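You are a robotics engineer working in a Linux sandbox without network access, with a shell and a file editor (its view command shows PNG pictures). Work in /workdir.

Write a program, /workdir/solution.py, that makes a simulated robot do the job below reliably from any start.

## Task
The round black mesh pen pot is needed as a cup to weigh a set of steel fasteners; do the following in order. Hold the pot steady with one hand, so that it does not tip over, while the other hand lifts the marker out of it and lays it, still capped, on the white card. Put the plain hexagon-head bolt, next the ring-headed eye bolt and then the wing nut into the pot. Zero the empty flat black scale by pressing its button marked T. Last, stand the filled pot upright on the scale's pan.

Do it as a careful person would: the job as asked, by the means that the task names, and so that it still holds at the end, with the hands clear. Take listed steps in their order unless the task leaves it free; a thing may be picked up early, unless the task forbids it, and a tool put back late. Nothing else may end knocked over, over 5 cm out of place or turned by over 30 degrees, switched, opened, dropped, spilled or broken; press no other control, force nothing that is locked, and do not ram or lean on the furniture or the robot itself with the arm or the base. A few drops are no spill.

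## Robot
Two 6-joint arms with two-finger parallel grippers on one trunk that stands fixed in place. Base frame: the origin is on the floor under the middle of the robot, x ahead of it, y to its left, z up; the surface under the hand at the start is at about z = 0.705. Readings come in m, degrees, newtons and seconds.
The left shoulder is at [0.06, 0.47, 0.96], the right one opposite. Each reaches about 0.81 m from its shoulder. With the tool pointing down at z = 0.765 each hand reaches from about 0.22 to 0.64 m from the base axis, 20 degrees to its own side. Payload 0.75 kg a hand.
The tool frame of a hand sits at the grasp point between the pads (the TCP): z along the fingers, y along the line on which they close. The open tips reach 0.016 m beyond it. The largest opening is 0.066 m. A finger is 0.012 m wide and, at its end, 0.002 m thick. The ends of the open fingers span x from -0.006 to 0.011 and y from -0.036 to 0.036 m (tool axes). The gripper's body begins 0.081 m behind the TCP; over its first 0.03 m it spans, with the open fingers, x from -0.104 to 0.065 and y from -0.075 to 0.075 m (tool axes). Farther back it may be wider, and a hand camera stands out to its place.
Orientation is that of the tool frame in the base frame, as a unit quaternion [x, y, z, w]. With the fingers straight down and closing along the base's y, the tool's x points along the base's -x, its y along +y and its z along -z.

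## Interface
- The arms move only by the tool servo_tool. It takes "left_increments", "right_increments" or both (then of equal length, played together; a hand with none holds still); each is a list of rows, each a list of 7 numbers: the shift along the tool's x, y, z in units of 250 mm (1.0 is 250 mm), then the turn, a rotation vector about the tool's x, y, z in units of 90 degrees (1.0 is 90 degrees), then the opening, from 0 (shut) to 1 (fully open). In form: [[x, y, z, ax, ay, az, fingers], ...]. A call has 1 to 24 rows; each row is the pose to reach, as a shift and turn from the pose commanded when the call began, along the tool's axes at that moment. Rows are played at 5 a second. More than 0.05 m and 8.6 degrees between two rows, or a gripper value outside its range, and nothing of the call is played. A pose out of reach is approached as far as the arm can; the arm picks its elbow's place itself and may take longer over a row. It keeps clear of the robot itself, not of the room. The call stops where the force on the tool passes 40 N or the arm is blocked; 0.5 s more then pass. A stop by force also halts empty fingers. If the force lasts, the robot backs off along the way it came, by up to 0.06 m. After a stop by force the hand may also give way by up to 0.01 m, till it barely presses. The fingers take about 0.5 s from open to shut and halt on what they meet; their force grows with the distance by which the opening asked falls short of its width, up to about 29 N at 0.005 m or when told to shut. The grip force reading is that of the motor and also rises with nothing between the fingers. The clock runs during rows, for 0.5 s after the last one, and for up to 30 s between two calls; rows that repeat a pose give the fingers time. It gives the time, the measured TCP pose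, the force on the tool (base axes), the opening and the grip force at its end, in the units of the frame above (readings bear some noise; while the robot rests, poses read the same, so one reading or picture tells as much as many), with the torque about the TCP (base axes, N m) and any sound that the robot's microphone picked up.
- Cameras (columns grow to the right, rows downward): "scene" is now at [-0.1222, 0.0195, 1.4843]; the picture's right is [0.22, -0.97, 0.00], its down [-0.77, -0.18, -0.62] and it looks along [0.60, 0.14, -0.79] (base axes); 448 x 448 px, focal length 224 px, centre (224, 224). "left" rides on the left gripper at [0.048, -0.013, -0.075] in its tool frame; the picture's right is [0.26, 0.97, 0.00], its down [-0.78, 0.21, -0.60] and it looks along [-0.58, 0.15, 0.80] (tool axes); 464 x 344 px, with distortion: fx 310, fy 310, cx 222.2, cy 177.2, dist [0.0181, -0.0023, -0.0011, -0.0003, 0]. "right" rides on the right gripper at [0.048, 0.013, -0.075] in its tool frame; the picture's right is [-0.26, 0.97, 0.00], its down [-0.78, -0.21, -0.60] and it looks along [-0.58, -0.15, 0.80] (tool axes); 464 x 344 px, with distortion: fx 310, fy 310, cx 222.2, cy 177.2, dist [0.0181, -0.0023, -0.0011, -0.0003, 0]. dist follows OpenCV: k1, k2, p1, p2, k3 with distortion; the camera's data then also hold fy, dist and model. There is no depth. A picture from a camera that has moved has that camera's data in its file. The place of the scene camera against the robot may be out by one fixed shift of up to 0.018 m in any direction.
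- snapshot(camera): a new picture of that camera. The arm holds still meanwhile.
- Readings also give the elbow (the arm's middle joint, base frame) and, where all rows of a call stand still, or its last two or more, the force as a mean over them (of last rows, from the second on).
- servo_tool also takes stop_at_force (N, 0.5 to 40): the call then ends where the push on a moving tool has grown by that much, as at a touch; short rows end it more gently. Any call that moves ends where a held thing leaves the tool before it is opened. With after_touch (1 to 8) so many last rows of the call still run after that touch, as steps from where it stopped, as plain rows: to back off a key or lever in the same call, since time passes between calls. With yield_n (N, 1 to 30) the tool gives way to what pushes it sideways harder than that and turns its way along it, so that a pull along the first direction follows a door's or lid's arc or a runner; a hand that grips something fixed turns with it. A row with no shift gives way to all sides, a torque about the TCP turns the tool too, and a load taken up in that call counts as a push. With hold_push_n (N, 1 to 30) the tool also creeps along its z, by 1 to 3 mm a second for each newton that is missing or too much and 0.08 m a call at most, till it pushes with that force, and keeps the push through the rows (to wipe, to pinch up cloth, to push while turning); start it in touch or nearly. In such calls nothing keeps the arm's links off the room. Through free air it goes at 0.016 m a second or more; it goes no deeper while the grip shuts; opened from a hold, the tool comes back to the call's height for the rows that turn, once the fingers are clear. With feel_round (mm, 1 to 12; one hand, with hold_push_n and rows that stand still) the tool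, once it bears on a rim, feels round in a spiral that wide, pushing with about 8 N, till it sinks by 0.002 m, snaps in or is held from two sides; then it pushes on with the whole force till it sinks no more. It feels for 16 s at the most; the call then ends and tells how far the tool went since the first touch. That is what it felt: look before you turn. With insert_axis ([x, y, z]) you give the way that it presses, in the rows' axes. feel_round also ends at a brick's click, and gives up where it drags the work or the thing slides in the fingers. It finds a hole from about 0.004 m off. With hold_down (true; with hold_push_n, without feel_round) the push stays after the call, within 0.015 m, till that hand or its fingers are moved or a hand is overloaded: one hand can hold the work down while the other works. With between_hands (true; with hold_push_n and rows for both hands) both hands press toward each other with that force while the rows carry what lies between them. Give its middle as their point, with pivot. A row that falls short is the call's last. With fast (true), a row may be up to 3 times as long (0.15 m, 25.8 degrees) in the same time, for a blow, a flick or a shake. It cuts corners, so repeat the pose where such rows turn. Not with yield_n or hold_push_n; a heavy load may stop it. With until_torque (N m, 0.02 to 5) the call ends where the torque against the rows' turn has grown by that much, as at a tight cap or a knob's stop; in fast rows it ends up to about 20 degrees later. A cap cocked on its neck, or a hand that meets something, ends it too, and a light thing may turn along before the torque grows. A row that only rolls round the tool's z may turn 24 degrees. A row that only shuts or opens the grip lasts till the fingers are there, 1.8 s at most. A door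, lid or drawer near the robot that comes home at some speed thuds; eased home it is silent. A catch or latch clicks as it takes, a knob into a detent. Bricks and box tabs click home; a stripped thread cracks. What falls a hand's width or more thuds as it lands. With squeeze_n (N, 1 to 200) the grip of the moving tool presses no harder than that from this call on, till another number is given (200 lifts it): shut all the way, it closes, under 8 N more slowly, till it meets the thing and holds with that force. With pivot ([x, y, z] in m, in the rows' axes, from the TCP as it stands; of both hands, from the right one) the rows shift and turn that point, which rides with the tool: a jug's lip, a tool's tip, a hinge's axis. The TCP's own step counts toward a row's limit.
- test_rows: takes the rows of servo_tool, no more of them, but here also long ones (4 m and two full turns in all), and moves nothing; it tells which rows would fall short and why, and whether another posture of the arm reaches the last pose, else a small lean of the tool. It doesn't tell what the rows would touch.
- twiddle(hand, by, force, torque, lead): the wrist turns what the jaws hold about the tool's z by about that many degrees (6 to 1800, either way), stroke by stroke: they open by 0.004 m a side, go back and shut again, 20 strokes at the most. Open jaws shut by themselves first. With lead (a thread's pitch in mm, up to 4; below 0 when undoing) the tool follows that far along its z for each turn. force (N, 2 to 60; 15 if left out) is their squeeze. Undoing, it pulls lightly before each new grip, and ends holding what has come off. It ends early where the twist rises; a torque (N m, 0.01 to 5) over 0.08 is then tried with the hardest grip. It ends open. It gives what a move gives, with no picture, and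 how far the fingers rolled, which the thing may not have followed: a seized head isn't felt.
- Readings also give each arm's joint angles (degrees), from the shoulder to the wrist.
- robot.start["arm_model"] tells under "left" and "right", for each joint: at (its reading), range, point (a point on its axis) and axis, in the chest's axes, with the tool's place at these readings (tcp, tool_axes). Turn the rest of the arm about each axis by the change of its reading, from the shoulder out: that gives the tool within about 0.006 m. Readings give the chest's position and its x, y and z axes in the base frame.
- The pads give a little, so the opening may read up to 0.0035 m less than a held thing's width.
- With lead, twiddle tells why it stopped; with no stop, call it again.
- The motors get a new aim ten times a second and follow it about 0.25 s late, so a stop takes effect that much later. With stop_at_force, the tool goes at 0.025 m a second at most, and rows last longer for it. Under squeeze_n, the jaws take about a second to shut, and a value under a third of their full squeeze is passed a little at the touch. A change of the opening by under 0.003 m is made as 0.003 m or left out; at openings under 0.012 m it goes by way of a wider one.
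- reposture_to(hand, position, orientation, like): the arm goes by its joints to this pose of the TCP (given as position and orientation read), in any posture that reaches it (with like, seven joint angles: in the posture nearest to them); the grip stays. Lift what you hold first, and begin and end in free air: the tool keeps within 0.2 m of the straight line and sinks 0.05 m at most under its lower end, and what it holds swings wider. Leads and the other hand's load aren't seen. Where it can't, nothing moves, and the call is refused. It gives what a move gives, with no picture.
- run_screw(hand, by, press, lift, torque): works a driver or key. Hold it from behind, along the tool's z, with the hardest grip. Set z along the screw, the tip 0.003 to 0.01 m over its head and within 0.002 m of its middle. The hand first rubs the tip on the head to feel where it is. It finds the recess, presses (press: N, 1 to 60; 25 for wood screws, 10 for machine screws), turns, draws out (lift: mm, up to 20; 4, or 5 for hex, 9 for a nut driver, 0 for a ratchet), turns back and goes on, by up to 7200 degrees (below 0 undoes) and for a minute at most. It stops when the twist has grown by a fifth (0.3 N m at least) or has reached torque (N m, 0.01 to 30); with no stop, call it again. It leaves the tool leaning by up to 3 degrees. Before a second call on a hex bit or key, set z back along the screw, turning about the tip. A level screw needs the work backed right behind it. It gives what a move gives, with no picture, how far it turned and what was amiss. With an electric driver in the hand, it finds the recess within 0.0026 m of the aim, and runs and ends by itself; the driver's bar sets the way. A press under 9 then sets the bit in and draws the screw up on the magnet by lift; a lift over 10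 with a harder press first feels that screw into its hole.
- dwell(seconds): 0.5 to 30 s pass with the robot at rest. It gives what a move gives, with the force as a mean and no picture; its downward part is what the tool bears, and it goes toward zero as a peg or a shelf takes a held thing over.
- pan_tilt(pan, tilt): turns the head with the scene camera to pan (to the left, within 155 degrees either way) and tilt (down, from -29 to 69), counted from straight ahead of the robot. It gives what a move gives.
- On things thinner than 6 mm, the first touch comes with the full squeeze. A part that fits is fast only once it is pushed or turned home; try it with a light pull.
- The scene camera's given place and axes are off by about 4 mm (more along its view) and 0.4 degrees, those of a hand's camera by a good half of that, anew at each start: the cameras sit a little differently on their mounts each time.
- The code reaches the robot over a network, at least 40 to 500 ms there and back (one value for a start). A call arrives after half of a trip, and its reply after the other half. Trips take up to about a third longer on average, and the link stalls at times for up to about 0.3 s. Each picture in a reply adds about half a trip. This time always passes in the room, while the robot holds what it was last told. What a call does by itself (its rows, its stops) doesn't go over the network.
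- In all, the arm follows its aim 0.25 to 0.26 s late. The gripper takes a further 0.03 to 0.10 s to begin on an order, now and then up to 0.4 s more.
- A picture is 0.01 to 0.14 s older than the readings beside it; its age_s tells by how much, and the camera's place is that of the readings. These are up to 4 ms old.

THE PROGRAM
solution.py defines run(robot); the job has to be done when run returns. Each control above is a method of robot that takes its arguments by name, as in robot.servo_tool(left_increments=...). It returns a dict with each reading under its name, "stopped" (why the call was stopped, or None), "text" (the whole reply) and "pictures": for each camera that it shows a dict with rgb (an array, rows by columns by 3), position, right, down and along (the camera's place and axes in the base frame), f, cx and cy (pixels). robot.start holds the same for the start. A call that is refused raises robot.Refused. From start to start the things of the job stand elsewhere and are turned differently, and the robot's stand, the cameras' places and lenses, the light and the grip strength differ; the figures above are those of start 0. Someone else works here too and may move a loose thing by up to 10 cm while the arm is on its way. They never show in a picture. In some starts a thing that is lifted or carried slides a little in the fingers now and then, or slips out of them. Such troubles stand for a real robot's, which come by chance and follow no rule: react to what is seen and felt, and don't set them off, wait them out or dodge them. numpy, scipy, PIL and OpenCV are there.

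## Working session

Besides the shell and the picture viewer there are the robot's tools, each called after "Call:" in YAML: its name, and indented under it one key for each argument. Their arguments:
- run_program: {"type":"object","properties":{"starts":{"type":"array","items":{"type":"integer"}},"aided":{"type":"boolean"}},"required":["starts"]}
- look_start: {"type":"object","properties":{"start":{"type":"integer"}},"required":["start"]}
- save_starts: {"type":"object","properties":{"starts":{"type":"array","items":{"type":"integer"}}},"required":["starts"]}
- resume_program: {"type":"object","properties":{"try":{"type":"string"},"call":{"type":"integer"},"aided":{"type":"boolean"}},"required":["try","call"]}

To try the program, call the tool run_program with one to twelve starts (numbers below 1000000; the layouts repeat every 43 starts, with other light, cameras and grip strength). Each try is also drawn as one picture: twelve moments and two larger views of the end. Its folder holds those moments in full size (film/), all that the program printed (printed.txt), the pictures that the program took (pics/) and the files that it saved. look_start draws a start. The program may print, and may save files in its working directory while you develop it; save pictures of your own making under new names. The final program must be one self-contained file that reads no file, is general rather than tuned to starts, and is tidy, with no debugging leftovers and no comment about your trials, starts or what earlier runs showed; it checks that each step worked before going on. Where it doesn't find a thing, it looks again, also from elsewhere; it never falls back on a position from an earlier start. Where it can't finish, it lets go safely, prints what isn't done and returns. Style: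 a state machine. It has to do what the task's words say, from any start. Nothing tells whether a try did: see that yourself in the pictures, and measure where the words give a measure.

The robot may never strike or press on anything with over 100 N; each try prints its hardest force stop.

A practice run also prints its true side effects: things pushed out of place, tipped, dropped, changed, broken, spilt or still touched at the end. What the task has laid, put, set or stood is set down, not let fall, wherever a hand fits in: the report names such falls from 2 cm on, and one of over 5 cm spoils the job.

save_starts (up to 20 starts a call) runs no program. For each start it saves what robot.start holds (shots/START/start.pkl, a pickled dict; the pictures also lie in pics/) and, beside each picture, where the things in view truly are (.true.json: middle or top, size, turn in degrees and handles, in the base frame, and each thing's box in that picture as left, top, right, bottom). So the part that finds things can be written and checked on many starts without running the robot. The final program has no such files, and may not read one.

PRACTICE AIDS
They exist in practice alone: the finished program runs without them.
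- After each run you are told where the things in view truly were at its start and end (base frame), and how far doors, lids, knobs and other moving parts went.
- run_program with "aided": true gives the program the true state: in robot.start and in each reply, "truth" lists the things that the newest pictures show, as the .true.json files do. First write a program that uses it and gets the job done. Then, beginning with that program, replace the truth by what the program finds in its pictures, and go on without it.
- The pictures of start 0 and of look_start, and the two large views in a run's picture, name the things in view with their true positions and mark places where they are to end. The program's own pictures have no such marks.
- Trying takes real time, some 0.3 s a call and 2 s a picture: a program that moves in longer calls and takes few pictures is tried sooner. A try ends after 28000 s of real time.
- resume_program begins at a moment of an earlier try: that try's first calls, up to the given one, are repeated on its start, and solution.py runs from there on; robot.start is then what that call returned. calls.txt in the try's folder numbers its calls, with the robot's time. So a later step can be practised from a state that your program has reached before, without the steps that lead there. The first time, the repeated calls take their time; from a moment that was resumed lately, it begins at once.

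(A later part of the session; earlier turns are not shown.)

```bash
cd /workdir; ls; ls parts dev | head -120; wc -l parts/*; cat parts/p8_job.py
```

```text
dev
parts
pics
runs
shots
solution.py
start0
dev:
build.py
cal.py
cal2.py
clean_v1.py
clean_v2.py
draw.py
drop.py
e1.py
e10.py
e11.py
e12.py
e13.py
e14.py
e15.py
e2.py
e3.py
e4.py
e5.py
e6.py
e7.py
e8.py
e9.py
ed.py
endpics.py
err0.py
f1.py
far.py
fing.py
force.py
fr.py
harness.py
kin.py
lg.py
lint.py
m0.png
m1.png
m2.png
mk.py
mont.py
o.png
o0.txt
o1.txt
off.py
old_p5.py
ortho.py
parts_v028
parts_v030
pics.py
raw.py
s.png
s1.png
s2.png
sheet.py
shift.py
skip.py
stop1.py
summ.py
t1.py
t10.py
t11.py
t12.py
t13.py
t14.py
t15.py
t16.py
t17.py
t18.py
t19.py
t2.py
t20.py
t21.py
t22.py
t23.py
t24.py
t25.py
t26.py
t27.py
t28.py
t29.py
t3.py
t30.py
t31.py
t32.py
t33.py
t34.py
t35.py
t36.py
t37.py
t38.py
t39.py
t4.py
t40.py
t41.py
t42.py
t43.py
t44.py
t45.py
t46.py
t47.py
t48.py
t49.py
t5.py
t50.py
t51.py
t52.py
t53.py
t54.py
t55.py
t56.py
t57.py
t58.py
t6.py
t7.py
t8.py
t9.py
truths.pkl
vis.py
wing.py
   254 parts/p1_geometry.py
   338 parts/p2_views.py
    66 parts/p3_calibration.py
   134 parts/p4a_fasteners.py
   104 parts/p4b_marker.py
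   164 parts/p5a_bench.py
   375 parts/p5b_plans.py
   222 parts/p6_motion.py
   319 parts/p7_worker.py
   419 parts/p8_job.py
  2395 total
# ---------------------------------------------------------------------------------------------
# The job
# ---------------------------------------------------------------------------------------------

State = Enum("State", "SURVEY FIND_MARKER HOLD_POT TAKE_MARKER PICK_MARKER LAY_MARKER CHECK_MARKER END_MARKER "
                      "FIND_FASTENER PICK_FASTENER MOVE_POT INSERT_FASTENER CHECK_FASTENER ZERO_SCALE WEIGH_POT "
                      "CHECK_POT DONE")
# The state that follows a setback; where none is named the same state is tried again.
AFTER_SETBACK = {State.HOLD_POT: State.FIND_MARKER, State.TAKE_MARKER: State.FIND_MARKER,
                 State.PICK_MARKER: State.FIND_MARKER, State.CHECK_MARKER: State.FIND_MARKER,
                 State.PICK_FASTENER: State.FIND_FASTENER, State.CHECK_FASTENER: State.FIND_FASTENER,
                 State.MOVE_POT: State.FIND_FASTENER, State.WEIGH_POT: State.CHECK_POT}
STEPS = {"marker": "the marker is not on the card", "bolt": "the bolt is not in the pot",
         "eye bolt": "the eye bolt is not in the pot", "wing nut": "the wing nut is not in the pot",
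         "scale": "the scale is not zeroed", "pot": "the pot is not on the scale"}
SURVEY_LOOKS = 7        # with each hand
MOST_SETBACKS = 8       # in one step
CAP_WITH_RIM = 0.0204   # the opening from which the fingers have caught the pot's rim along with the cap
AWKWARD = 9.0           # the cost of a fastener's plan from which the pot is rather moved first

Fetch = namedtuple("Fetch", "cost grasp")


class Job(Worker):
    """The state machine. Each state is the method of its name, which gives the next state."""

    def __init__(self, robot):
        super().__init__(robot)
        # A fit on a picture that shows nothing usable fails with one of the last two.
        self.troubles = (Setback, robot.Refused, ValueError, LookupError)
        self.steps = list(STEPS)   # what is still to do
        self.setbacks = Counter()
        self.sightings, self.survey_views = [], []
        self.lost_at = {}          # where things were last in a hand
        self.carry = None          # a planned move of the pot
        self.pot_moves = Counter()
        self.covered = 0.0         # the share of the pot's floor that was covered after the last fastener

    def run(self):
        state = State.SURVEY
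        while state != State.DONE and self.setbacks[self.steps[0]] <= MOST_SETBACKS:
            try:
                state = getattr(self, state.name.lower())()
            except self.troubles as trouble:
                print(f"{state.name}: {trouble}")
                self.setbacks[self.steps[0]] += 1
                self.carefully(self.recover)
                state = AFTER_SETBACK.get(state, state)
        self.leave()
        print("Not done: " + "; ".join(STEPS[step] for step in self.steps) if self.steps else "The job is done.")

    def finish_step(self):
        self.steps.pop(0)
        self.alarms.clear()

    def carefully(self, action, arms=None):
        """Do something with each arm, twice if the first try fails."""
        for arm in arms or self.arms.values():
            for _ in range(2):
                try:
                    action(arm)
                    break
                except self.troubles as trouble:
                    print(trouble)

    def recover(self, arm):
        """After a setback: notice what has slipped, stand a lifted pot back, and return to free air."""
        if arm.held:
            arm.set_fingers(0)
        if arm.held and not arm.fits(arm.held):
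            self.lost_at[arm.held] = arm.fingertips
            self.bench.doubt(arm.pose[0], 0.2)
            self.doubted |= {arm.held} & {"pot"}
            arm.way_out = arm.way_out or (arm.pose[0] + 0.03 * UP, arm.pose[1])
            arm.release(0.02)
        if arm.held != "pot":
            arm.rise()
        elif len(arm.load) or self.setbacks["marker"] % 3 == 0 and not self.holding("marker"):
            self.put_back(arm)

    def leave(self):
        for name in (*FASTENERS, "marker", "pot"):
            if arm := self.holding(name):
                self.carefully(self.put_back, [arm])
        self.carefully(self.park)

    # Calibration

    def survey(self):
        """Let both hands look at the scale, the pot and the card in many postures, and calibrate by that."""
        for arm in self.arms.values():
            self.park(arm)
        self.body.call("pan_tilt", pan=(0, 12, -12)[self.setbacks["marker"] % 3], tilt=50)
        scene = self.body.look("scene")
        self.sightings += [s for name in CONVINCING if (s := sight(scene, name))]
        rough = {name: outline_guesses(scene, name)[0] for name in ("scale", "pot")}
        rough.update({s.thing.name: s.thing for s in self.sightings if s.view is scene})
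        self.survey_views.append(scene)
        marks = {side: FingerMarks(self.survey_with(arm, rough)) for side, arm in self.arms.items()}
        things, kept = calibrate(self.body.cameras, self.sightings, marks)
        counts = Counter(s.view.camera.name for s in kept)
        if not {"scale", "pot"} <= set(things) or min(counts[side] for side in SIDES) < 6:
            raise Setback("too little was seen to calibrate the arms")
        for camera in self.body.cameras.values():
            camera.calibrated = True
        self.things.update(things)
        views = [s.view for s in kept if s.thing.name == "pot"]
        self.bench.marker = marker_in_pot(views, things["pot"])
        for view in self.survey_views:
            self.bench.take_in(view)
        return State.HOLD_POT if self.bench.marker.score >= STANDING_SCORE else State.FIND_MARKER

    def survey_with(self, arm, rough):
        views = []
        arm.order = FULL_OPENING
        used = [view.q for view in self.survey_views if view.camera is arm.camera]
        for k in range(3 * SURVEY_LOOKS):
            if len(views) == SURVEY_LOOKS:
                break
            target = list(rough.values())[k % len(rough)].p
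            try:
                plan = plan_survey_look(arm, self.space(arm), target, used + [view.q for view in views])
                self.go(arm, plan.p, plan.R)
            except NoWay:
                continue
            views.append(self.body.look(arm.side))
            for name in CONVINCING:
                if sighting := sight(views[-1], name, rough.get(name), 0.12):
                    self.sightings.append(sighting)
                    rough.setdefault(name, sighting.thing)
        if not views:
            raise Setback(f"the {arm.side} hand cannot look at the things")
        self.survey_views += views
        return views

    # The marker

    def find_marker(self):
        if self.holding("marker"):
            return State.LAY_MARKER
        if "marker" not in self.lost_at or not self.search_marker(self.lost_at["marker"], 3):
            if not self.bench.potted:
                marker = marker_in_pot(self.study_marker(None), self.things["pot"])
                self.bench.marker = marker if marker.score >= STANDING_SCORE else None
            if self.bench.marker:
                return State.TAKE_MARKER if self.holding("pot") else State.HOLD_POT
            if not self.search_marker(self.lost_at.get("marker", self.things["pot"].p), 14):
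                raise Setback("the marker cannot be found")
        self.locate("card")
        return State.END_MARKER if self.marker_on_card() else State.PICK_MARKER

    def marker_on_card(self):
        """Just after laying it, its middle has to be well inside the card's edges."""
        card, marker = self.things["card"], self.things["marker"]
        margin = (0.01, 0.004) if self.bench.potted else (0.03, 0.014)
        return np.all(np.abs((marker.p - card.p) @ card.axes)[:2] < np.subtract(CARD_HALF, margin))

    def takings(self, arm):
        return plan_takings(self.space(arm, "marker"), self.space(arm, "marker", "table"), self.bench.marker,
                            self.known("card"))

    def hold_pot(self):
        plan = cheapest(lambda arm: plan_hold(self.space(arm, "pot"), self.things["pot"], self.bench.marker,
                                              self.takings(self.body.other(arm))), self.arms.values())
        self.pinch(plan, (GENTLE_SQUEEZE, 2 * GENTLE_SQUEEZE))
        return State.TAKE_MARKER

    def take_marker(self):
        holder = self.holding("pot")
        arm = self.body.other(holder)
        views, pot = self.study_marker([arm]), self.things["pot"]
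        planned = self.bench.marker = marker_in_pot(views, pot)
        try:
            takings = self.takings(arm)
            cost = costs_beside(takings, holder.obstacles())
            best = self.space(arm).best(takings.p, takings.R, cost, "take the marker beside the other hand")
        except NoWay:
            self.park(arm)
            self.put_back(holder)
            raise
        (before, at, _, lifted, laid), R = best.p, best.R[0]
        arm.order = MARKER_OPENING
        self.go(arm, before, R)
        arm.slide(before, R)
        marker = self.bench.marker = marker_in_pot(views + [self.body.look(arm.side)], pot)
        shift = marker.point(MARKER_HOLD) - planned.point(MARKER_HOLD)
        if marker.score < STANDING_SCORE or np.linalg.norm(shift) > 0.012:
            raise Setback("the marker is not where it was")
        arm.way_out = before, R
        for higher in (0.0, 0.004):
            arm.slide(at + shift + higher * marker.axis, R, speed=0.01, within=0.002)
            arm.grip("marker", (GENTLE_SQUEEZE, FULL_SQUEEZE))
            if higher or arm.width < CAP_WITH_RIM:
                break
            arm.release(MARKER_OPENING - arm.width)
        holder.check_hold()
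        arm.load, arm.rest = held_marker(marker, *arm.pose), (laid, best.R[-1])
        arm.way_out, self.bench.marker = (lifted + shift, R), None
        arm.slide(*arm.way_out, speed=0.01, within=0.008)
        arm.way_out = None
        arm.check_hold()
        return State.LAY_MARKER

    def pick_marker(self):
        marker, card = self.things["marker"], self.known("card")

        def fetch(grasp):
            space = self.space(self.arms[grasp.side], "marker", "table")
            laying = space.best(*laying_poses(space, card, held_points(marker, grasp)), "reach the card")
            return Fetch(grasp.cost + laying.cost, grasp)

        self.lost_at["marker"] = marker.p
        self.pick(cheapest(fetch, self.grasps(marker)).grasp, marker)
        return State.LAY_MARKER

    def lay_marker(self):
        if not (arm := self.holding("marker")):
            return State.FIND_MARKER
        space = self.space(arm, "table")
        p, R, cost = laying_poses(space, self.known("card", [arm]), arm.load)
        plan = space.best(p, R, cost + 0.2 * travel(inverse(arm.side, p, R), arm.q), "reach the card")
        arm.rest = plan.p, plan.R
        self.approach(plan, 0.05)
        arm.check_hold()
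        self.set_down(arm, plan.p + self.confirm(arm, "card"), plan.R)
        self.lost_at["marker"] = self.things["card"].p
        return State.CHECK_MARKER

    def check_marker(self):
        card = self.known("card")
        view = self.look_at(card.p, "card")
        marker = self.things["marker"] = marker_lying(view, card.p)
        if not self.update(view, "card"):
            self.locate("card")
        if marker.score < LYING_SCORE or not self.marker_on_card():
            del self.things["marker"]
            raise Setback("the marker is not seen on the card")
        self.bench.take_in(view)
        return State.END_MARKER

    def end_marker(self):
        if holder := self.holding("pot"):
            self.park(self.body.other(holder))
            self.put_back(holder)
        self.finish_step()
        return State.FIND_FASTENER if self.steps else State.DONE

    # The fasteners

    def grasps(self, thing):
        """The few best ways in which the free hands can take a thing from the table."""
        grasps = [grasp._replace(cost=grasp.cost + 3 * self.misses[thing.name, arm.side])
                  for arm in self.free_arms(thing.p) for grip in GRIPS[thing.form]
                  for grasp in plan_grasps(self.space(arm, thing.name, "table"), thing, grip)]
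        return sorted(grasps, key=lambda grasp: grasp.cost)[:5]

    def plan_fetch(self, thing):
        """The grasp with which a fastener is best brought into the pot."""
        def fetch(grasp):
            insertion = plan_insertion(self.space(self.arms[grasp.side], thing.name, "pot"), self.things["pot"],
                                       held_points(thing, grasp), grasp.grip.thickness)
            return Fetch(grasp.cost + insertion.cost, grasp)

        return cheapest(fetch, self.grasps(thing))

    def plan_carry_to(self, goal):
        return cheapest(lambda arm: plan_carry(self.space(arm, "pot"), self.things["pot"], goal), self.arms.values())

    def plan_making_room(self, thing):
        """The move of the pot after which a fastener is fetched best; its cost is that of both."""
        pot = self.things["pot"]

        def move(goal):
            carry = self.plan_carry_to(goal)
            self.things["pot"] = Thing("pot", carry.foot, 0.0)
            try:
                return carry._replace(cost=3.0 + 0.3 * carry.cost + self.plan_fetch(thing).cost)
            finally:
                self.things["pot"] = pot

        return cheapest(move, self.bench.places_for_pot())

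    def find_fastener(self):
        name = self.steps[0]
        if self.holding(name):
            return State.INSERT_FASTENER
        pot, lost_at = self.known("pot"), self.lost_at.get(name)
        off_pot = level_distance(lost_at, pot.p) if lost_at is not None and lost_at[2] > TABLE + 0.04 else np.inf
        if off_pot < 0.07 and self.pot_has_gained(name):
            return self.count_in(name)
        found, glimpses = self.search(name, pot.p, 0.25) if lost_at is None else self.search(name, lost_at, 0.12)
        if found := found or self.bench.agreed_place(glimpses):
            self.things[name] = found
            return State.PICK_FASTENER
        if off_pot < POT_INSIDE:   # it left the hand over the pot's mouth and is nowhere on the table
            return self.count_in(name)
        raise Setback(f"the {name} cannot be found")

    def pick_fastener(self):
        thing = self.things[self.steps[0]]
        plans = []
        for planner in (self.plan_fetch, self.plan_making_room)[:1 if self.pot_moves[thing.name] > 1 else 2]:
            with suppress(NoWay):
                plans += [planner(thing)] if not plans or plans[0].cost > AWKWARD else []
        if not plans:
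            raise Setback(f"neither hand can bring the {thing.name} to the pot")
        plan = min(plans, key=lambda plan: plan.cost)
        if isinstance(plan, Carry):
            self.carry = plan
            return State.MOVE_POT
        self.lost_at[thing.name] = thing.p
        self.pick(plan.grasp, thing)
        return State.INSERT_FASTENER

    def move_pot(self):
        self.carry_pot(self.carry)
        self.pot_moves[self.steps[0]] += 1
        return State.FIND_FASTENER

    def insert_fastener(self):
        if not (arm := self.holding(self.steps[0])):
            return State.FIND_FASTENER
        pot = self.known("pot")
        plan = plan_insertion(self.space(arm, "pot"), pot, arm.load, arm.width)
        hover = pot.p[2] + POT_HEIGHT + 0.02 - place(plan.p, plan.R, arm.points())[:, 2].min()
        self.approach(plan, hover, above=(hover + 0.025) * UP)
        arm.check_hold()
        p = plan.p + self.confirm(arm, "pot")
        arm.slide(p + (hover - 0.012) * UP, plan.R, within=0.002)
        arm.slide(p, plan.R, speed=0.008)
        last_look = Sighting(self.body.look("scene"), pot)
        if last_look.in_sight >= 8 and last_look.support < 0:
            self.raise_alarm("pot")
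        arm.check_hold()
        self.lost_at[arm.held] = arm.fingertips
        arm.release(letting_go(arm.load, arm.width) - arm.width)
        arm.rise()
        return State.CHECK_FASTENER

    def check_fastener(self):
        """A fastener that was let go in the pot may be hidden by the others; then it must not lie round it."""
        name = self.steps[0]
        if not self.pot_has_gained(name):
            pot = self.things["pot"]
            self.bench.doubt(pot.p, 0.18)
            found, _ = self.search(name, pot.p, 0.1, 7)
            if found and found.shift_from(pot) < 0.22:
                raise Setback(f"the {name} lies beside the pot")
        return self.count_in(name)

    def pot_has_gained(self, name):
        """Whether more of the pot's floor is covered than before, and the fastener is not seen on the table."""
        sighting = self.locate("pot")
        covered = covered_floor(sighting.view, sighting.thing)
        gained = covered is not None and covered > self.covered + 0.035 and name not in self.things
        self.covered = covered if gained else self.covered
        return gained

    def count_in(self, name):
        self.bench.potted.append(name)
        self.things.pop(name, None)
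        self.finish_step()
        return State.FIND_FASTENER if self.steps[0] in FASTENERS else State.ZERO_SCALE

    # The scale

    def zero_scale(self):
        scale = self.locate("scale").thing
        plan = cheapest(lambda arm: plan_press(self.space(arm, "scale"), scale), self.arms.values())
        arm = self.approach(plan, 0.04, 0.0)
        p = plan.p + self.confirm(arm, "scale", BUTTON_AT)
        self.body.sounds.clear()
        arm.lower(p, plan.R, until="click")
        for _ in range(6):
            if not self.body.heard("click"):
                arm.push_down(0.0015)
        arm.push_down(0.003)
        arm.rise()
        if not self.body.heard("click"):
            raise Setback("the button did not click")
        self.finish_step()
        return State.WEIGH_POT

    def weigh_pot(self):
        if self.things["pot"].p[2] == TABLE:
            self.locate("pot")
        pan = self.known("scale").point(*PAN_AT, SCALE_HEIGHT)
        try:
            carry = self.plan_carry_to(pan)
        except NoWay:
            self.carry_pot(cheapest(self.plan_carry_to, self.bench.places_for_pot()))
            raise
        self.carry_pot(carry, "scale")
        return State.CHECK_POT

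    def check_pot(self):
        shunned = []
        for _ in range(2):
            view = self.look_at(self.known("scale").p, "scale", shunned=shunned)
            self.update(view, "scale")
            scale = self.things["scale"]
            pan = scale.point(*PAN_AT, SCALE_HEIGHT)
            pot = pot_on_scale(view, pan)
            if pot.score >= RIM_SCORE and np.all(np.abs((pot.p - scale.p) @ scale.axes)[:2] < SCALE_HALF):
                self.things["pot"] = pot
                break
            shunned.append(unit(view.pose()[0] - pan))
        else:
            self.things["pot"] = Thing("pot", self.things["pot"].p, 0.0)
        if self.things["pot"] is not pot or np.linalg.norm(pot.p - pan) > 0.035:
            self.setbacks["pot"] += 1
            return State.WEIGH_POT
        self.finish_step()
        self.steps.append("marker")   # it has to be on the card still
        return State.CHECK_MARKER


def run(robot):
    Job(robot).run()
```

```bash
cd /workdir; cat parts/p2_views.py parts/p3_calibration.py
```

```text
# ---------------------------------------------------------------------------------------------
# Pictures
# ---------------------------------------------------------------------------------------------

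class Camera:
    """What has been learnt of the errors in a camera's given place.

    A hand's camera is off by the offsets of its arm's joints and by a shift and a turn on its
    mount. The scene camera has only the latter.
    """

    def __init__(self, name):
        self.name = name
        self.errors = np.zeros(12)
        self.calibrated = False
        on_hand = name in SIDES
        self.spread = np.repeat([2.5 * DEG, 0.0025, 0.3 * DEG] if on_hand else [1, 0.012, 0.5 * DEG], [6, 3, 3])


class View:
    """A picture with its camera's place. Pixels that show the robot itself are marked blind."""

    def __init__(self, camera, picture, arms):
        self.camera = camera
        self.rgb = np.asarray(picture["rgb"])
        self.size = np.array(self.rgb.shape[1::-1])
        self.focal = np.array([picture["f"], picture.get("fy", picture["f"])], float)
        self.centre = np.array([picture["cx"], picture["cy"]], float)
        self.dist = np.asarray(picture.get("dist", np.zeros(5)), float)
        axes = np.array([picture["right"], picture["down"], picture["along"]], float).T
        self.given = np.asarray(picture["position"], float), Rotation.from_matrix(axes).as_matrix()
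        own = arms.get(camera.name)
        if own:
            p, R = own.read_pose()
            self.q, self.opening = inverse(own.side, p, R), own.width
            self.mount = (self.given[0] - p) @ R, R.T @ self.given[1]
        self.blind = self._robot_mask(arms)
        grey = self.rgb.astype(np.float32).mean(2)
        level = np.percentile(grey[~self.blind] if (~self.blind).sum() > 100 else grey, 75)
        self.shade = np.sqrt(grey / max(level, 40.0)).astype(np.float32)
        smooth = cv2.GaussianBlur(self.shade, (0, 0), 0.8)
        self.slope = [cv2.Sobel(smooth, -1, *order) / 8 for order in ((1, 0), (0, 1))]

    def pose(self, errors=None):
        """The camera's true place and axes, by the given errors or by those learnt so far."""
        e = self.camera.errors if errors is None else errors
        if self.camera.name not in SIDES:
            return self.given[0] + e[6:9], self.given[1] @ spin(e[9:])
        p, R = forward(self.camera.name, self.q + e[:6])
        return p + R @ (self.mount[0] + e[6:9]), R @ self.mount[1] @ spin(e[9:])

    def project(self, points, pose=None):
        p, R = pose or self.pose()
        local = (points - p) @ R
        depth = np.maximum(local[..., 2], 1e-4)
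        x, y = local[..., 0] / depth, local[..., 1] / depth
        k1, k2, p1, p2 = self.dist[:4]
        r2 = np.minimum(x * x + y * y, 3.0)
        gain = 1 + k1 * r2 + k2 * r2 * r2
        return self.centre + self.focal * np.stack([x * gain + 2 * p1 * x * y + p2 * (r2 + 2 * x * x),
                                                    y * gain + 2 * p2 * x * y + p1 * (r2 + 2 * y * y)], -1)

    def pixel_size(self, point):
        p, R = self.pose()
        return max((point - p) @ R[:, 2], 0.02) / self.focal[0]

    def clear(self, pixels):
        """Which pixels lie in the picture and off the robot."""
        inside = ((pixels >= 1) & (pixels <= self.size - 2)).all(-1)
        i = np.round(np.clip(pixels, 0, self.size - 1)).astype(int)
        return inside & ~self.blind[i[..., 1], i[..., 0]]

    def plan(self, image, grid, z):
        """The image as seen from above on the level z, and where it is valid."""
        pixels = np.clip(self.project(grid.points(z)), -9, 999).astype(np.float32)
        top = cv2.remap(image, pixels[..., 0], pixels[..., 1], cv2.INTER_LINEAR, borderMode=cv2.BORDER_REPLICATE)
        return top, self.clear(pixels)

    def cover(self, solids, border):
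        """The pixels that convex solids cover, with a border of so many pixels."""
        mask = np.zeros(self.rgb.shape[:2], np.uint8)
        p, R = self.pose()
        for solid in solids:
            local = (solid - p) @ R
            local = local[local[:, 2] > 0.002]
            if len(local) > 2:
                pixels = self.centre + self.focal * local[:, :2] / local[:, 2:]
                cv2.fillConvexPoly(mask, cv2.convexHull(np.round(pixels).astype(np.int32)), 1)
        return cv2.dilate(mask, disc(border)) > 0

    def _robot_mask(self, arms):
        solids = [box_surface((0.0, -0.62, DECK_TOP - 0.02), (DECK_FRONT, 0.62, DECK_TOP), 0.05)]
        for arm in arms.values():
            elbow, wrist, p, R = arm_points(arm.side, arm.q)
            solids += finger_solids(p, R, arm.width) + [place(p, R, arm.load)]
            if arm.side != self.camera.name:
                ball = box_surface([-0.03] * 3, [0.03] * 3, 0.06)
                solids += [place(p, R, box_surface(low, high, 0.2)) for low, high in BODY]
                solids += [np.vstack([a + ball, b + ball]) for a, b in ((SHOULDER[arm.side], elbow), (elbow, wrist))]
        return self.cover(solids, 3 if self.camera.name not in SIDES else 7 if self.camera.calibrated else 18)


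def finger_solids(p, R, opening):
    return [place(p, R, finger[i:i + 2].reshape(-1, 3))
            for finger in finger_corners(opening) for i in range(len(FINGER) - 1)]


def disc(radius):
    return cv2.getStructuringElement(cv2.MORPH_ELLIPSE, (2 * int(radius) + 1,) * 2)


class Grid:
    """Square cells over a part of the table; rows run along x and columns along y."""

    def __init__(self, low, high, cell):
        self.low, self.cell = np.asarray(low, float)[:2], cell
        self.shape = tuple(np.ceil((np.asarray(high)[:2] - self.low) / cell).astype(int) + 1)

    @classmethod
    def around(cls, point, half, cell):
        return cls(point[:2] - half, point[:2] + half, cell)

    def points(self, z):
        x, y = np.meshgrid(*[self.low[k] + self.cell * np.arange(self.shape[k]) for k in (0, 1)], indexing="ij")
        return np.stack([x, y, np.full_like(x, z)], -1)

    def at(self, index):
        return self.low + self.cell * np.asarray(index, float)


WORK_AREA = (0.16, -0.50), (0.78, 0.50)


def in_work_area(p):
    return ((p[..., :2] > WORK_AREA[0]) & (p[..., :2] < WORK_AREA[1])).all(-1)


def sample(image, pixels):
    return map_coordinates(image, [pixels[..., 1], pixels[..., 0]], order=1, mode="nearest")


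def find_edges(view, points, tangents, bright, reach, pose=None, image=None):
    """Look across each model edge for the steepest rise in brightness toward its bright side.

    Gives which edges were in sight, which were found, the pixels found and the directions across.
    """
    pixels = view.project(points, pose)
    along = view.project(points + 1e-3 * tangents, pose) - pixels
    across = unit(along[:, ::-1] * (1, -1))
    across *= np.where(dot(view.project(points + 1e-3 * bright, pose) - pixels, across) < 0, -1, 1)[:, None]
    steps = np.arange(-reach, reach + 0.1, 0.25)
    track = pixels[:, None] + steps[:, None] * across[:, None]
    slope = view.slope if image is None else image
    rise = sample(slope[0], track) * across[:, :1] + sample(slope[1], track) * across[:, 1:]
    beyond = sample(view.shade, track + 2 * across[:, None]) if image is None else 1.0
    best = (rise * np.minimum(beyond, 1.0) ** 2).argmax(1)
    seen = view.clear(track[:, ::4]).all(1) if image is None else np.ones(len(points), bool)
    found = seen & (rise.max(1) > 0.008) & (best > 0) & (best < len(steps) - 1)
    return seen, found, pixels + steps[best][:, None] * across, across


# ---------------------------------------------------------------------------------------------
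# The scale, the card and the pot, found by their outlines
# ---------------------------------------------------------------------------------------------

class Thing:
    """Where a thing stands: the middle of its foot and its turn about the vertical."""

    def __init__(self, form, xy, yaw, score=1.0, level=TABLE):
        self.form, self.name = form, form.removeprefix("tipped ")
        self.p, self.score = np.array([xy[0], xy[1], level]), score
        self.yaw = 0.0 if form == "pot" else float(yaw)
        self.whole = True   # whether all of it was in sight

    @property
    def axes(self):
        return turn(2, self.yaw)

    def point(self, x, y, z=0.0):
        return self.p + self.axes @ (x, y, z)

    def shift_from(self, other):
        return np.linalg.norm(self.p - other.p)


def rectangle(middle, half, z, corner, spacing):
    """Points along the straight sides of a rectangle, with their outward normals."""
    points, normals = [], []
    for axis, sign in itertools.product((0, 1), (-1, 1)):
        span = half[1 - axis] - corner
        for t in np.linspace(-span, span, int(2 * span / spacing) + 1):
            normal = sign * np.eye(3)[axis]
            points.append(np.array([*middle, z]) + normal * half[axis] + t * np.eye(3)[1 - axis])
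            normals.append(normal)
    return np.array(points), np.array(normals)


def ring(radius, z, count=48):
    normals = heading(np.linspace(0, 2 * np.pi, count, endpoint=False))
    return radius * normals + z * UP, normals


def outline(points, normals, brighter, facing):
    """One level outline. brighter: 1 outside, -1 inside. facing: 1 or -1 if it shows only on the
    side toward or away from the camera, 0 if all round."""
    return {"points": points, "normals": normals, "brighter": brighter, "facing": facing}


OUTLINES = {
    "scale": [outline(*rectangle((0, 0), SCALE_HALF, SCALE_HEIGHT, 0.022, 0.007), 1, -1),
              outline(*rectangle(DISPLAY_AT, DISPLAY_HALF, SCALE_HEIGHT, 0.003, 0.004), -1, 0)],
    "card": [outline(*rectangle((0, 0), CARD_HALF, CARD_HEIGHT, 0.004, 0.006), -1, 0)],
    "pot": [outline(*ring(POT_RADIUS, POT_HEIGHT), 1, -1), outline(*ring(POT_RADIUS, 0.0), 1, 1)],
    "marker": [outline(*rectangle((0, 0), (MARKER_LENGTH / 2, MARKER_RADIUS), 0.01, 0.002, 0.005), 1, 0)],
}
SEARCH_TURNS = {"scale": 360, "card": 180, "marker": 180, "pot": 1}


def outline_guesses(view, name, near=None, count=3):
    """The best few places for a thing, by how the picture's edges agree with its outlines."""
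    cell, level = 0.003, TABLE if near is None or name != "pot" else near[2]
    grid = Grid(np.subtract(WORK_AREA[0], 0.1), np.add(WORK_AREA[1], 0.1), cell) if near is None \
        else Grid.around(near, 0.27 if name == "scale" else 0.2, cell)
    blur = cv2.GaussianBlur(view.shade, (0, 0), 0.5 if view.camera.name not in SIDES else 1.2)
    fields = []
    for part in OUTLINES[name]:
        top, valid = view.plan(blur, grid, level + part["points"][0, 2])
        top = cv2.GaussianBlur(top, (0, 0), 0.8)
        slope = cv2.Sobel(top, -1, 0, 1) / 8 + 1j * cv2.Sobel(top, -1, 1, 0) / 8
        weak = 0.006 if name == "card" else 0.03
        fields.append(np.fft.fft2(slope / (np.abs(slope) + weak) * valid))
    best, best_yaw = np.full(grid.shape, -np.inf), np.zeros(grid.shape)
    for yaw in np.arange(0, SEARCH_TURNS[name], 4) * DEG:
        score = 0
        for part, field in zip(OUTLINES[name], fields):
            cells = np.round(place(np.zeros(3), turn(2, yaw), part["points"])[:, :2] / cell).astype(int)
            normals = part["normals"] @ turn(2, yaw).T * part["brighter"] / len(cells)
            kernel = np.zeros(grid.shape, np.complex64)
            np.add.at(kernel, (cells[:, 0], cells[:, 1]), normals[:, 0] + 1j * normals[:, 1])
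            agreement = np.fft.ifft2(field * np.conj(np.fft.fft2(kernel))).real.astype(np.float32)
            if name == "pot" and not view.camera.calibrated:
                agreement = cv2.dilate(agreement, np.ones((3, 3), np.uint8))
            score = score + agreement / len(fields)
        best_yaw[score > best] = yaw
        best = np.maximum(best, score)
    guesses = []
    for _ in range(count):
        i = np.unravel_index(best.argmax(), grid.shape)
        guesses.append(Thing(name, grid.at(i), best_yaw[i], best[i], level))
        best[max(i[0] - 8, 0):i[0] + 9, max(i[1] - 8, 0):i[1] + 9] = -np.inf
    return guesses


class Sighting:
    """A thing's outlines fitted to the edges of one picture."""

    def __init__(self, view, guess):
        self.view = view
        parts = OUTLINES[guess.name]
        points, normals = (np.vstack([part[key] for part in parts]) for key in ("points", "normals"))
        counts = [len(part["points"]) for part in parts]
        brighter, facing = (np.repeat([part[key] for part in parts], counts) for key in ("brighter", "facing"))
        eye = view.pose()
        toward = dot(unit(eye[0] - place(guess.p, guess.axes, points)), normals @ guess.axes.T)
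        shown = (facing == 0) | (facing * toward > 0.02)
        # Before calibration the thing may seem to float or lean, so the fit leaves that free.
        loose = not view.camera.calibrated and view.camera.name in SIDES
        spread = np.array([1, 1, 0.012, 0.05, 0.05, 1] if loose else [0.02, 0.02, 0.0005, 0.003, 0.003, 1])
        spread[5] = 1e-4 if guess.name == "pot" else 1
        x = np.zeros(6)

        def posed(x):
            return guess.p + x[:3], spin(x[3:]) @ guess.axes

        def misses(x):
            return dot(view.project(place(*posed(x), points[found]), eye) - pixels[found], across[found])

        rough = 0.005 / view.pixel_size(guess.p)
        for reach in (rough + 3 + 2 * loose, rough / 2 + 2.5, 2.5):
            p, R = posed(x)
            seen, found, pixels, across = find_edges(view, place(p, R, points), np.cross(UP, normals) @ R.T,
                                                     normals @ R.T * brighter[:, None], round(reach), eye)
            seen, found = seen & shown, found & shown
            x = least_squares(lambda x: np.r_[misses(x), x / spread], x, loss="cauchy", x_scale=0.01, max_nfev=25).x
        found[found] = np.abs(misses(x)) < max(1.2, 0.0008 / view.pixel_size(guess.p))
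        self.points, self.pixels, self.across = points[found], pixels[found], across[found]
        self.thing = Thing(guess.name, guess.p + x[:3], guess.yaw + x[5], guess.score, guess.p[2])
        self.in_sight = int(seen.sum())
        splits = np.cumsum(counts)[:-1]
        self.counts = [int(f.sum()) for f in np.split(found, splits)]
        self.shares = [count / max(s.sum(), 6) for count, s in zip(self.counts, np.split(seen, splits))]
        self.support = 2 * found.sum() - seen.sum()
        self.darker_side = np.median(sample(view.shade, self.pixels - 3 * self.across)) if found.any() else 0.0
        spans = normals[found, :2]
        self.firmness = np.linalg.eigvalsh(spans.T @ spans)[0] if found.any() else 0.0

    @property
    def convincing(self):
        """Whether enough of the outline was found to tell the thing's place."""
        share = self.shares[0] if self.thing.name == "scale" else sum(self.counts) / max(self.in_sight, 1)
        marks = share, sum(self.counts), self.firmness, self.darker_side
        return in_work_area(self.thing.p) and np.all(np.greater_equal(marks, CONVINCING[self.thing.name]))

    def agrees(self, expected):
        """Whether the little that is in sight fits the expected place."""
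        return sum(self.counts) >= max(6, 0.6 * self.in_sight + 1) and self.thing.shift_from(expected) < 0.008

    @property
    def shows_display(self):
        return self.thing.name == "scale" and self.shares[1] >= 0.75 and self.counts[1] >= 15


# The least share and number of outline points found, their spread of directions, and the shade beside them.
CONVINCING = {"scale": (0.7, 35, 8, 0), "card": (0.85, 30, 6, 0.72), "pot": (0.75, 18, 4, 0)}


def sight(view, name, expected=None, reach=0.15):
    """The best sighting of a thing in a picture, within reach of where it is expected, or None."""
    guesses = [expected] if expected else []
    for guess in outline_guesses(view, name, expected and expected.p):
        if not expected or guess.shift_from(expected) < reach:
            guesses += [guess] + [Thing(name, guess.p, guess.yaw + np.pi)] * (name == "scale")
    sightings = [s for s in (Sighting(view, guess) for guess in guesses) if s.convincing]
    return max(sightings, key=lambda s: s.support, default=None)


def pot_on_scale(view, pan):
    """On the scale the pot is dark against dark. It is found by the fine round lines of its rim."""
    grid = Grid.around(pan, 0.13, 0.001)
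    top, valid = view.plan(view.shade, grid, pan[2] + POT_HEIGHT)
    fine = cv2.GaussianBlur(top, (0, 0), 0.6) - cv2.GaussianBlur(top, (0, 0), 2.0)
    slope = cv2.Sobel(fine, -1, 0, 1) + 1j * cv2.Sobel(fine, -1, 1, 0)
    lines = gaussian_filter(slope ** 2, 1.0) / (gaussian_filter(np.abs(slope) ** 2, 1.0) + 0.02 ** 2) * valid
    spokes = (grid.points(0.0) - pan) @ (1, 1j, 0)
    rim = (np.abs(np.abs(spokes) - POT_RADIUS + 0.001) < 0.002) * np.exp(2j * np.angle(spokes))
    score = fftconvolve(lines, np.conj(rim), "same").real / np.abs(rim).sum()
    i = np.unravel_index(score.argmax(), score.shape)
    return Thing("pot", grid.at(i), 0.0, score[i], pan[2])
# ---------------------------------------------------------------------------------------------
# Calibration
# ---------------------------------------------------------------------------------------------

class FingerMarks:
    """Where a hand's camera sees the edges of its own open fingers; this ties it to the tool."""

    def __init__(self, views):
        self.view = views[0]
        lightest = cv2.GaussianBlur(np.percentile([view.shade for view in views], 80, axis=0), (0, 0), 0.8)
        slope = [cv2.Sobel(lightest, -1, *order) / 8 for order in ((1, 0), (0, 1))]
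        edges = np.repeat(np.vstack([FINGER_EDGES, FINGER_EDGES * (1, -1, 1)]), 8, axis=0)
        tangents = edges[:, 1] - edges[:, 0]
        points = edges[:, 0] + np.resize(np.linspace(0, 1, 8), len(edges))[:, None] * tangents
        errors = np.zeros(12)
        for reach in (22, 10, 4):
            _, found, pixels, across = find_edges(self.view, points, unit(tangents), unit(edges[:, 2]), reach,
                                                  self.mount(errors), slope)
            self.points, self.pixels, self.across = points[found], pixels[found], across[found]
            errors[6:9] = least_squares(lambda x: np.r_[self.misses(np.r_[np.zeros(6), x, np.zeros(3)]), x / 0.005],
                                        errors[6:9], loss="cauchy", f_scale=reach / 4, x_scale=0.001).x

    def mount(self, errors):
        return self.view.mount[0] + errors[6:9], self.view.mount[1] @ spin(errors[9:])

    def misses(self, errors):
        return dot(self.view.project(self.points, self.mount(errors)) - self.pixels, self.across)


def calibrate(cameras, sightings, finger_marks):
    """Find the errors of arms and cameras, and the things' places, that best explain all sightings.

    Sets the cameras' errors. Gives the things and the sightings that agree with them.
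    """
    firsts = {}
    for sighting in sorted(sightings, key=lambda s: not s.shows_display):
        firsts.setdefault(sighting.thing.name, sighting.thing)
    spread = np.r_[np.concatenate([camera.spread for camera in cameras.values()]), [0.1, 0.1, 1.0] * len(firsts)]

    def unpack(x):
        errors, moves = np.split(x * spread, [12 * len(cameras)])
        return (dict(zip(cameras, errors.reshape(-1, 12))),
                {name: Thing(name, first.p[:2] + move[:2], first.yaw + move[2])
                 for (name, first), move in zip(firsts.items(), moves.reshape(-1, 3))})

    def misses(sighting, errors, things):
        thing, view = things[sighting.thing.name], sighting.view
        yaw = thing.yaw + np.pi * round((sighting.thing.yaw - firsts[thing.name].yaw) / np.pi)
        points = place(thing.p, turn(2, yaw), sighting.points)
        return dot(view.project(points, view.pose(errors[view.camera.name])) - sighting.pixels, sighting.across)

    def residuals(x):
        errors, things = unpack(x)
        groups = [misses(s, errors, things) for s in sightings]
        groups += [2 * marks.misses(errors[side]) for side, marks in finger_marks.items()]
        return np.concatenate([group / (0.7 * np.sqrt(max(len(group), 6) / 6)) for group in groups] + [x])

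    x = np.zeros(len(spread))
    for softness in (4.0, 1.0, 0.5):
        x = least_squares(residuals, x, loss="cauchy", f_scale=softness, max_nfev=12, ftol=1e-4).x
        limit = 10 * softness
        sightings = [s for s in sightings if np.sqrt(np.mean(misses(s, *unpack(x)) ** 2)) < limit]
    errors, things = unpack(x)
    for name, camera in cameras.items():
        camera.errors = errors[name]
    return {s.thing.name: things[s.thing.name] for s in sightings}, sightings
```

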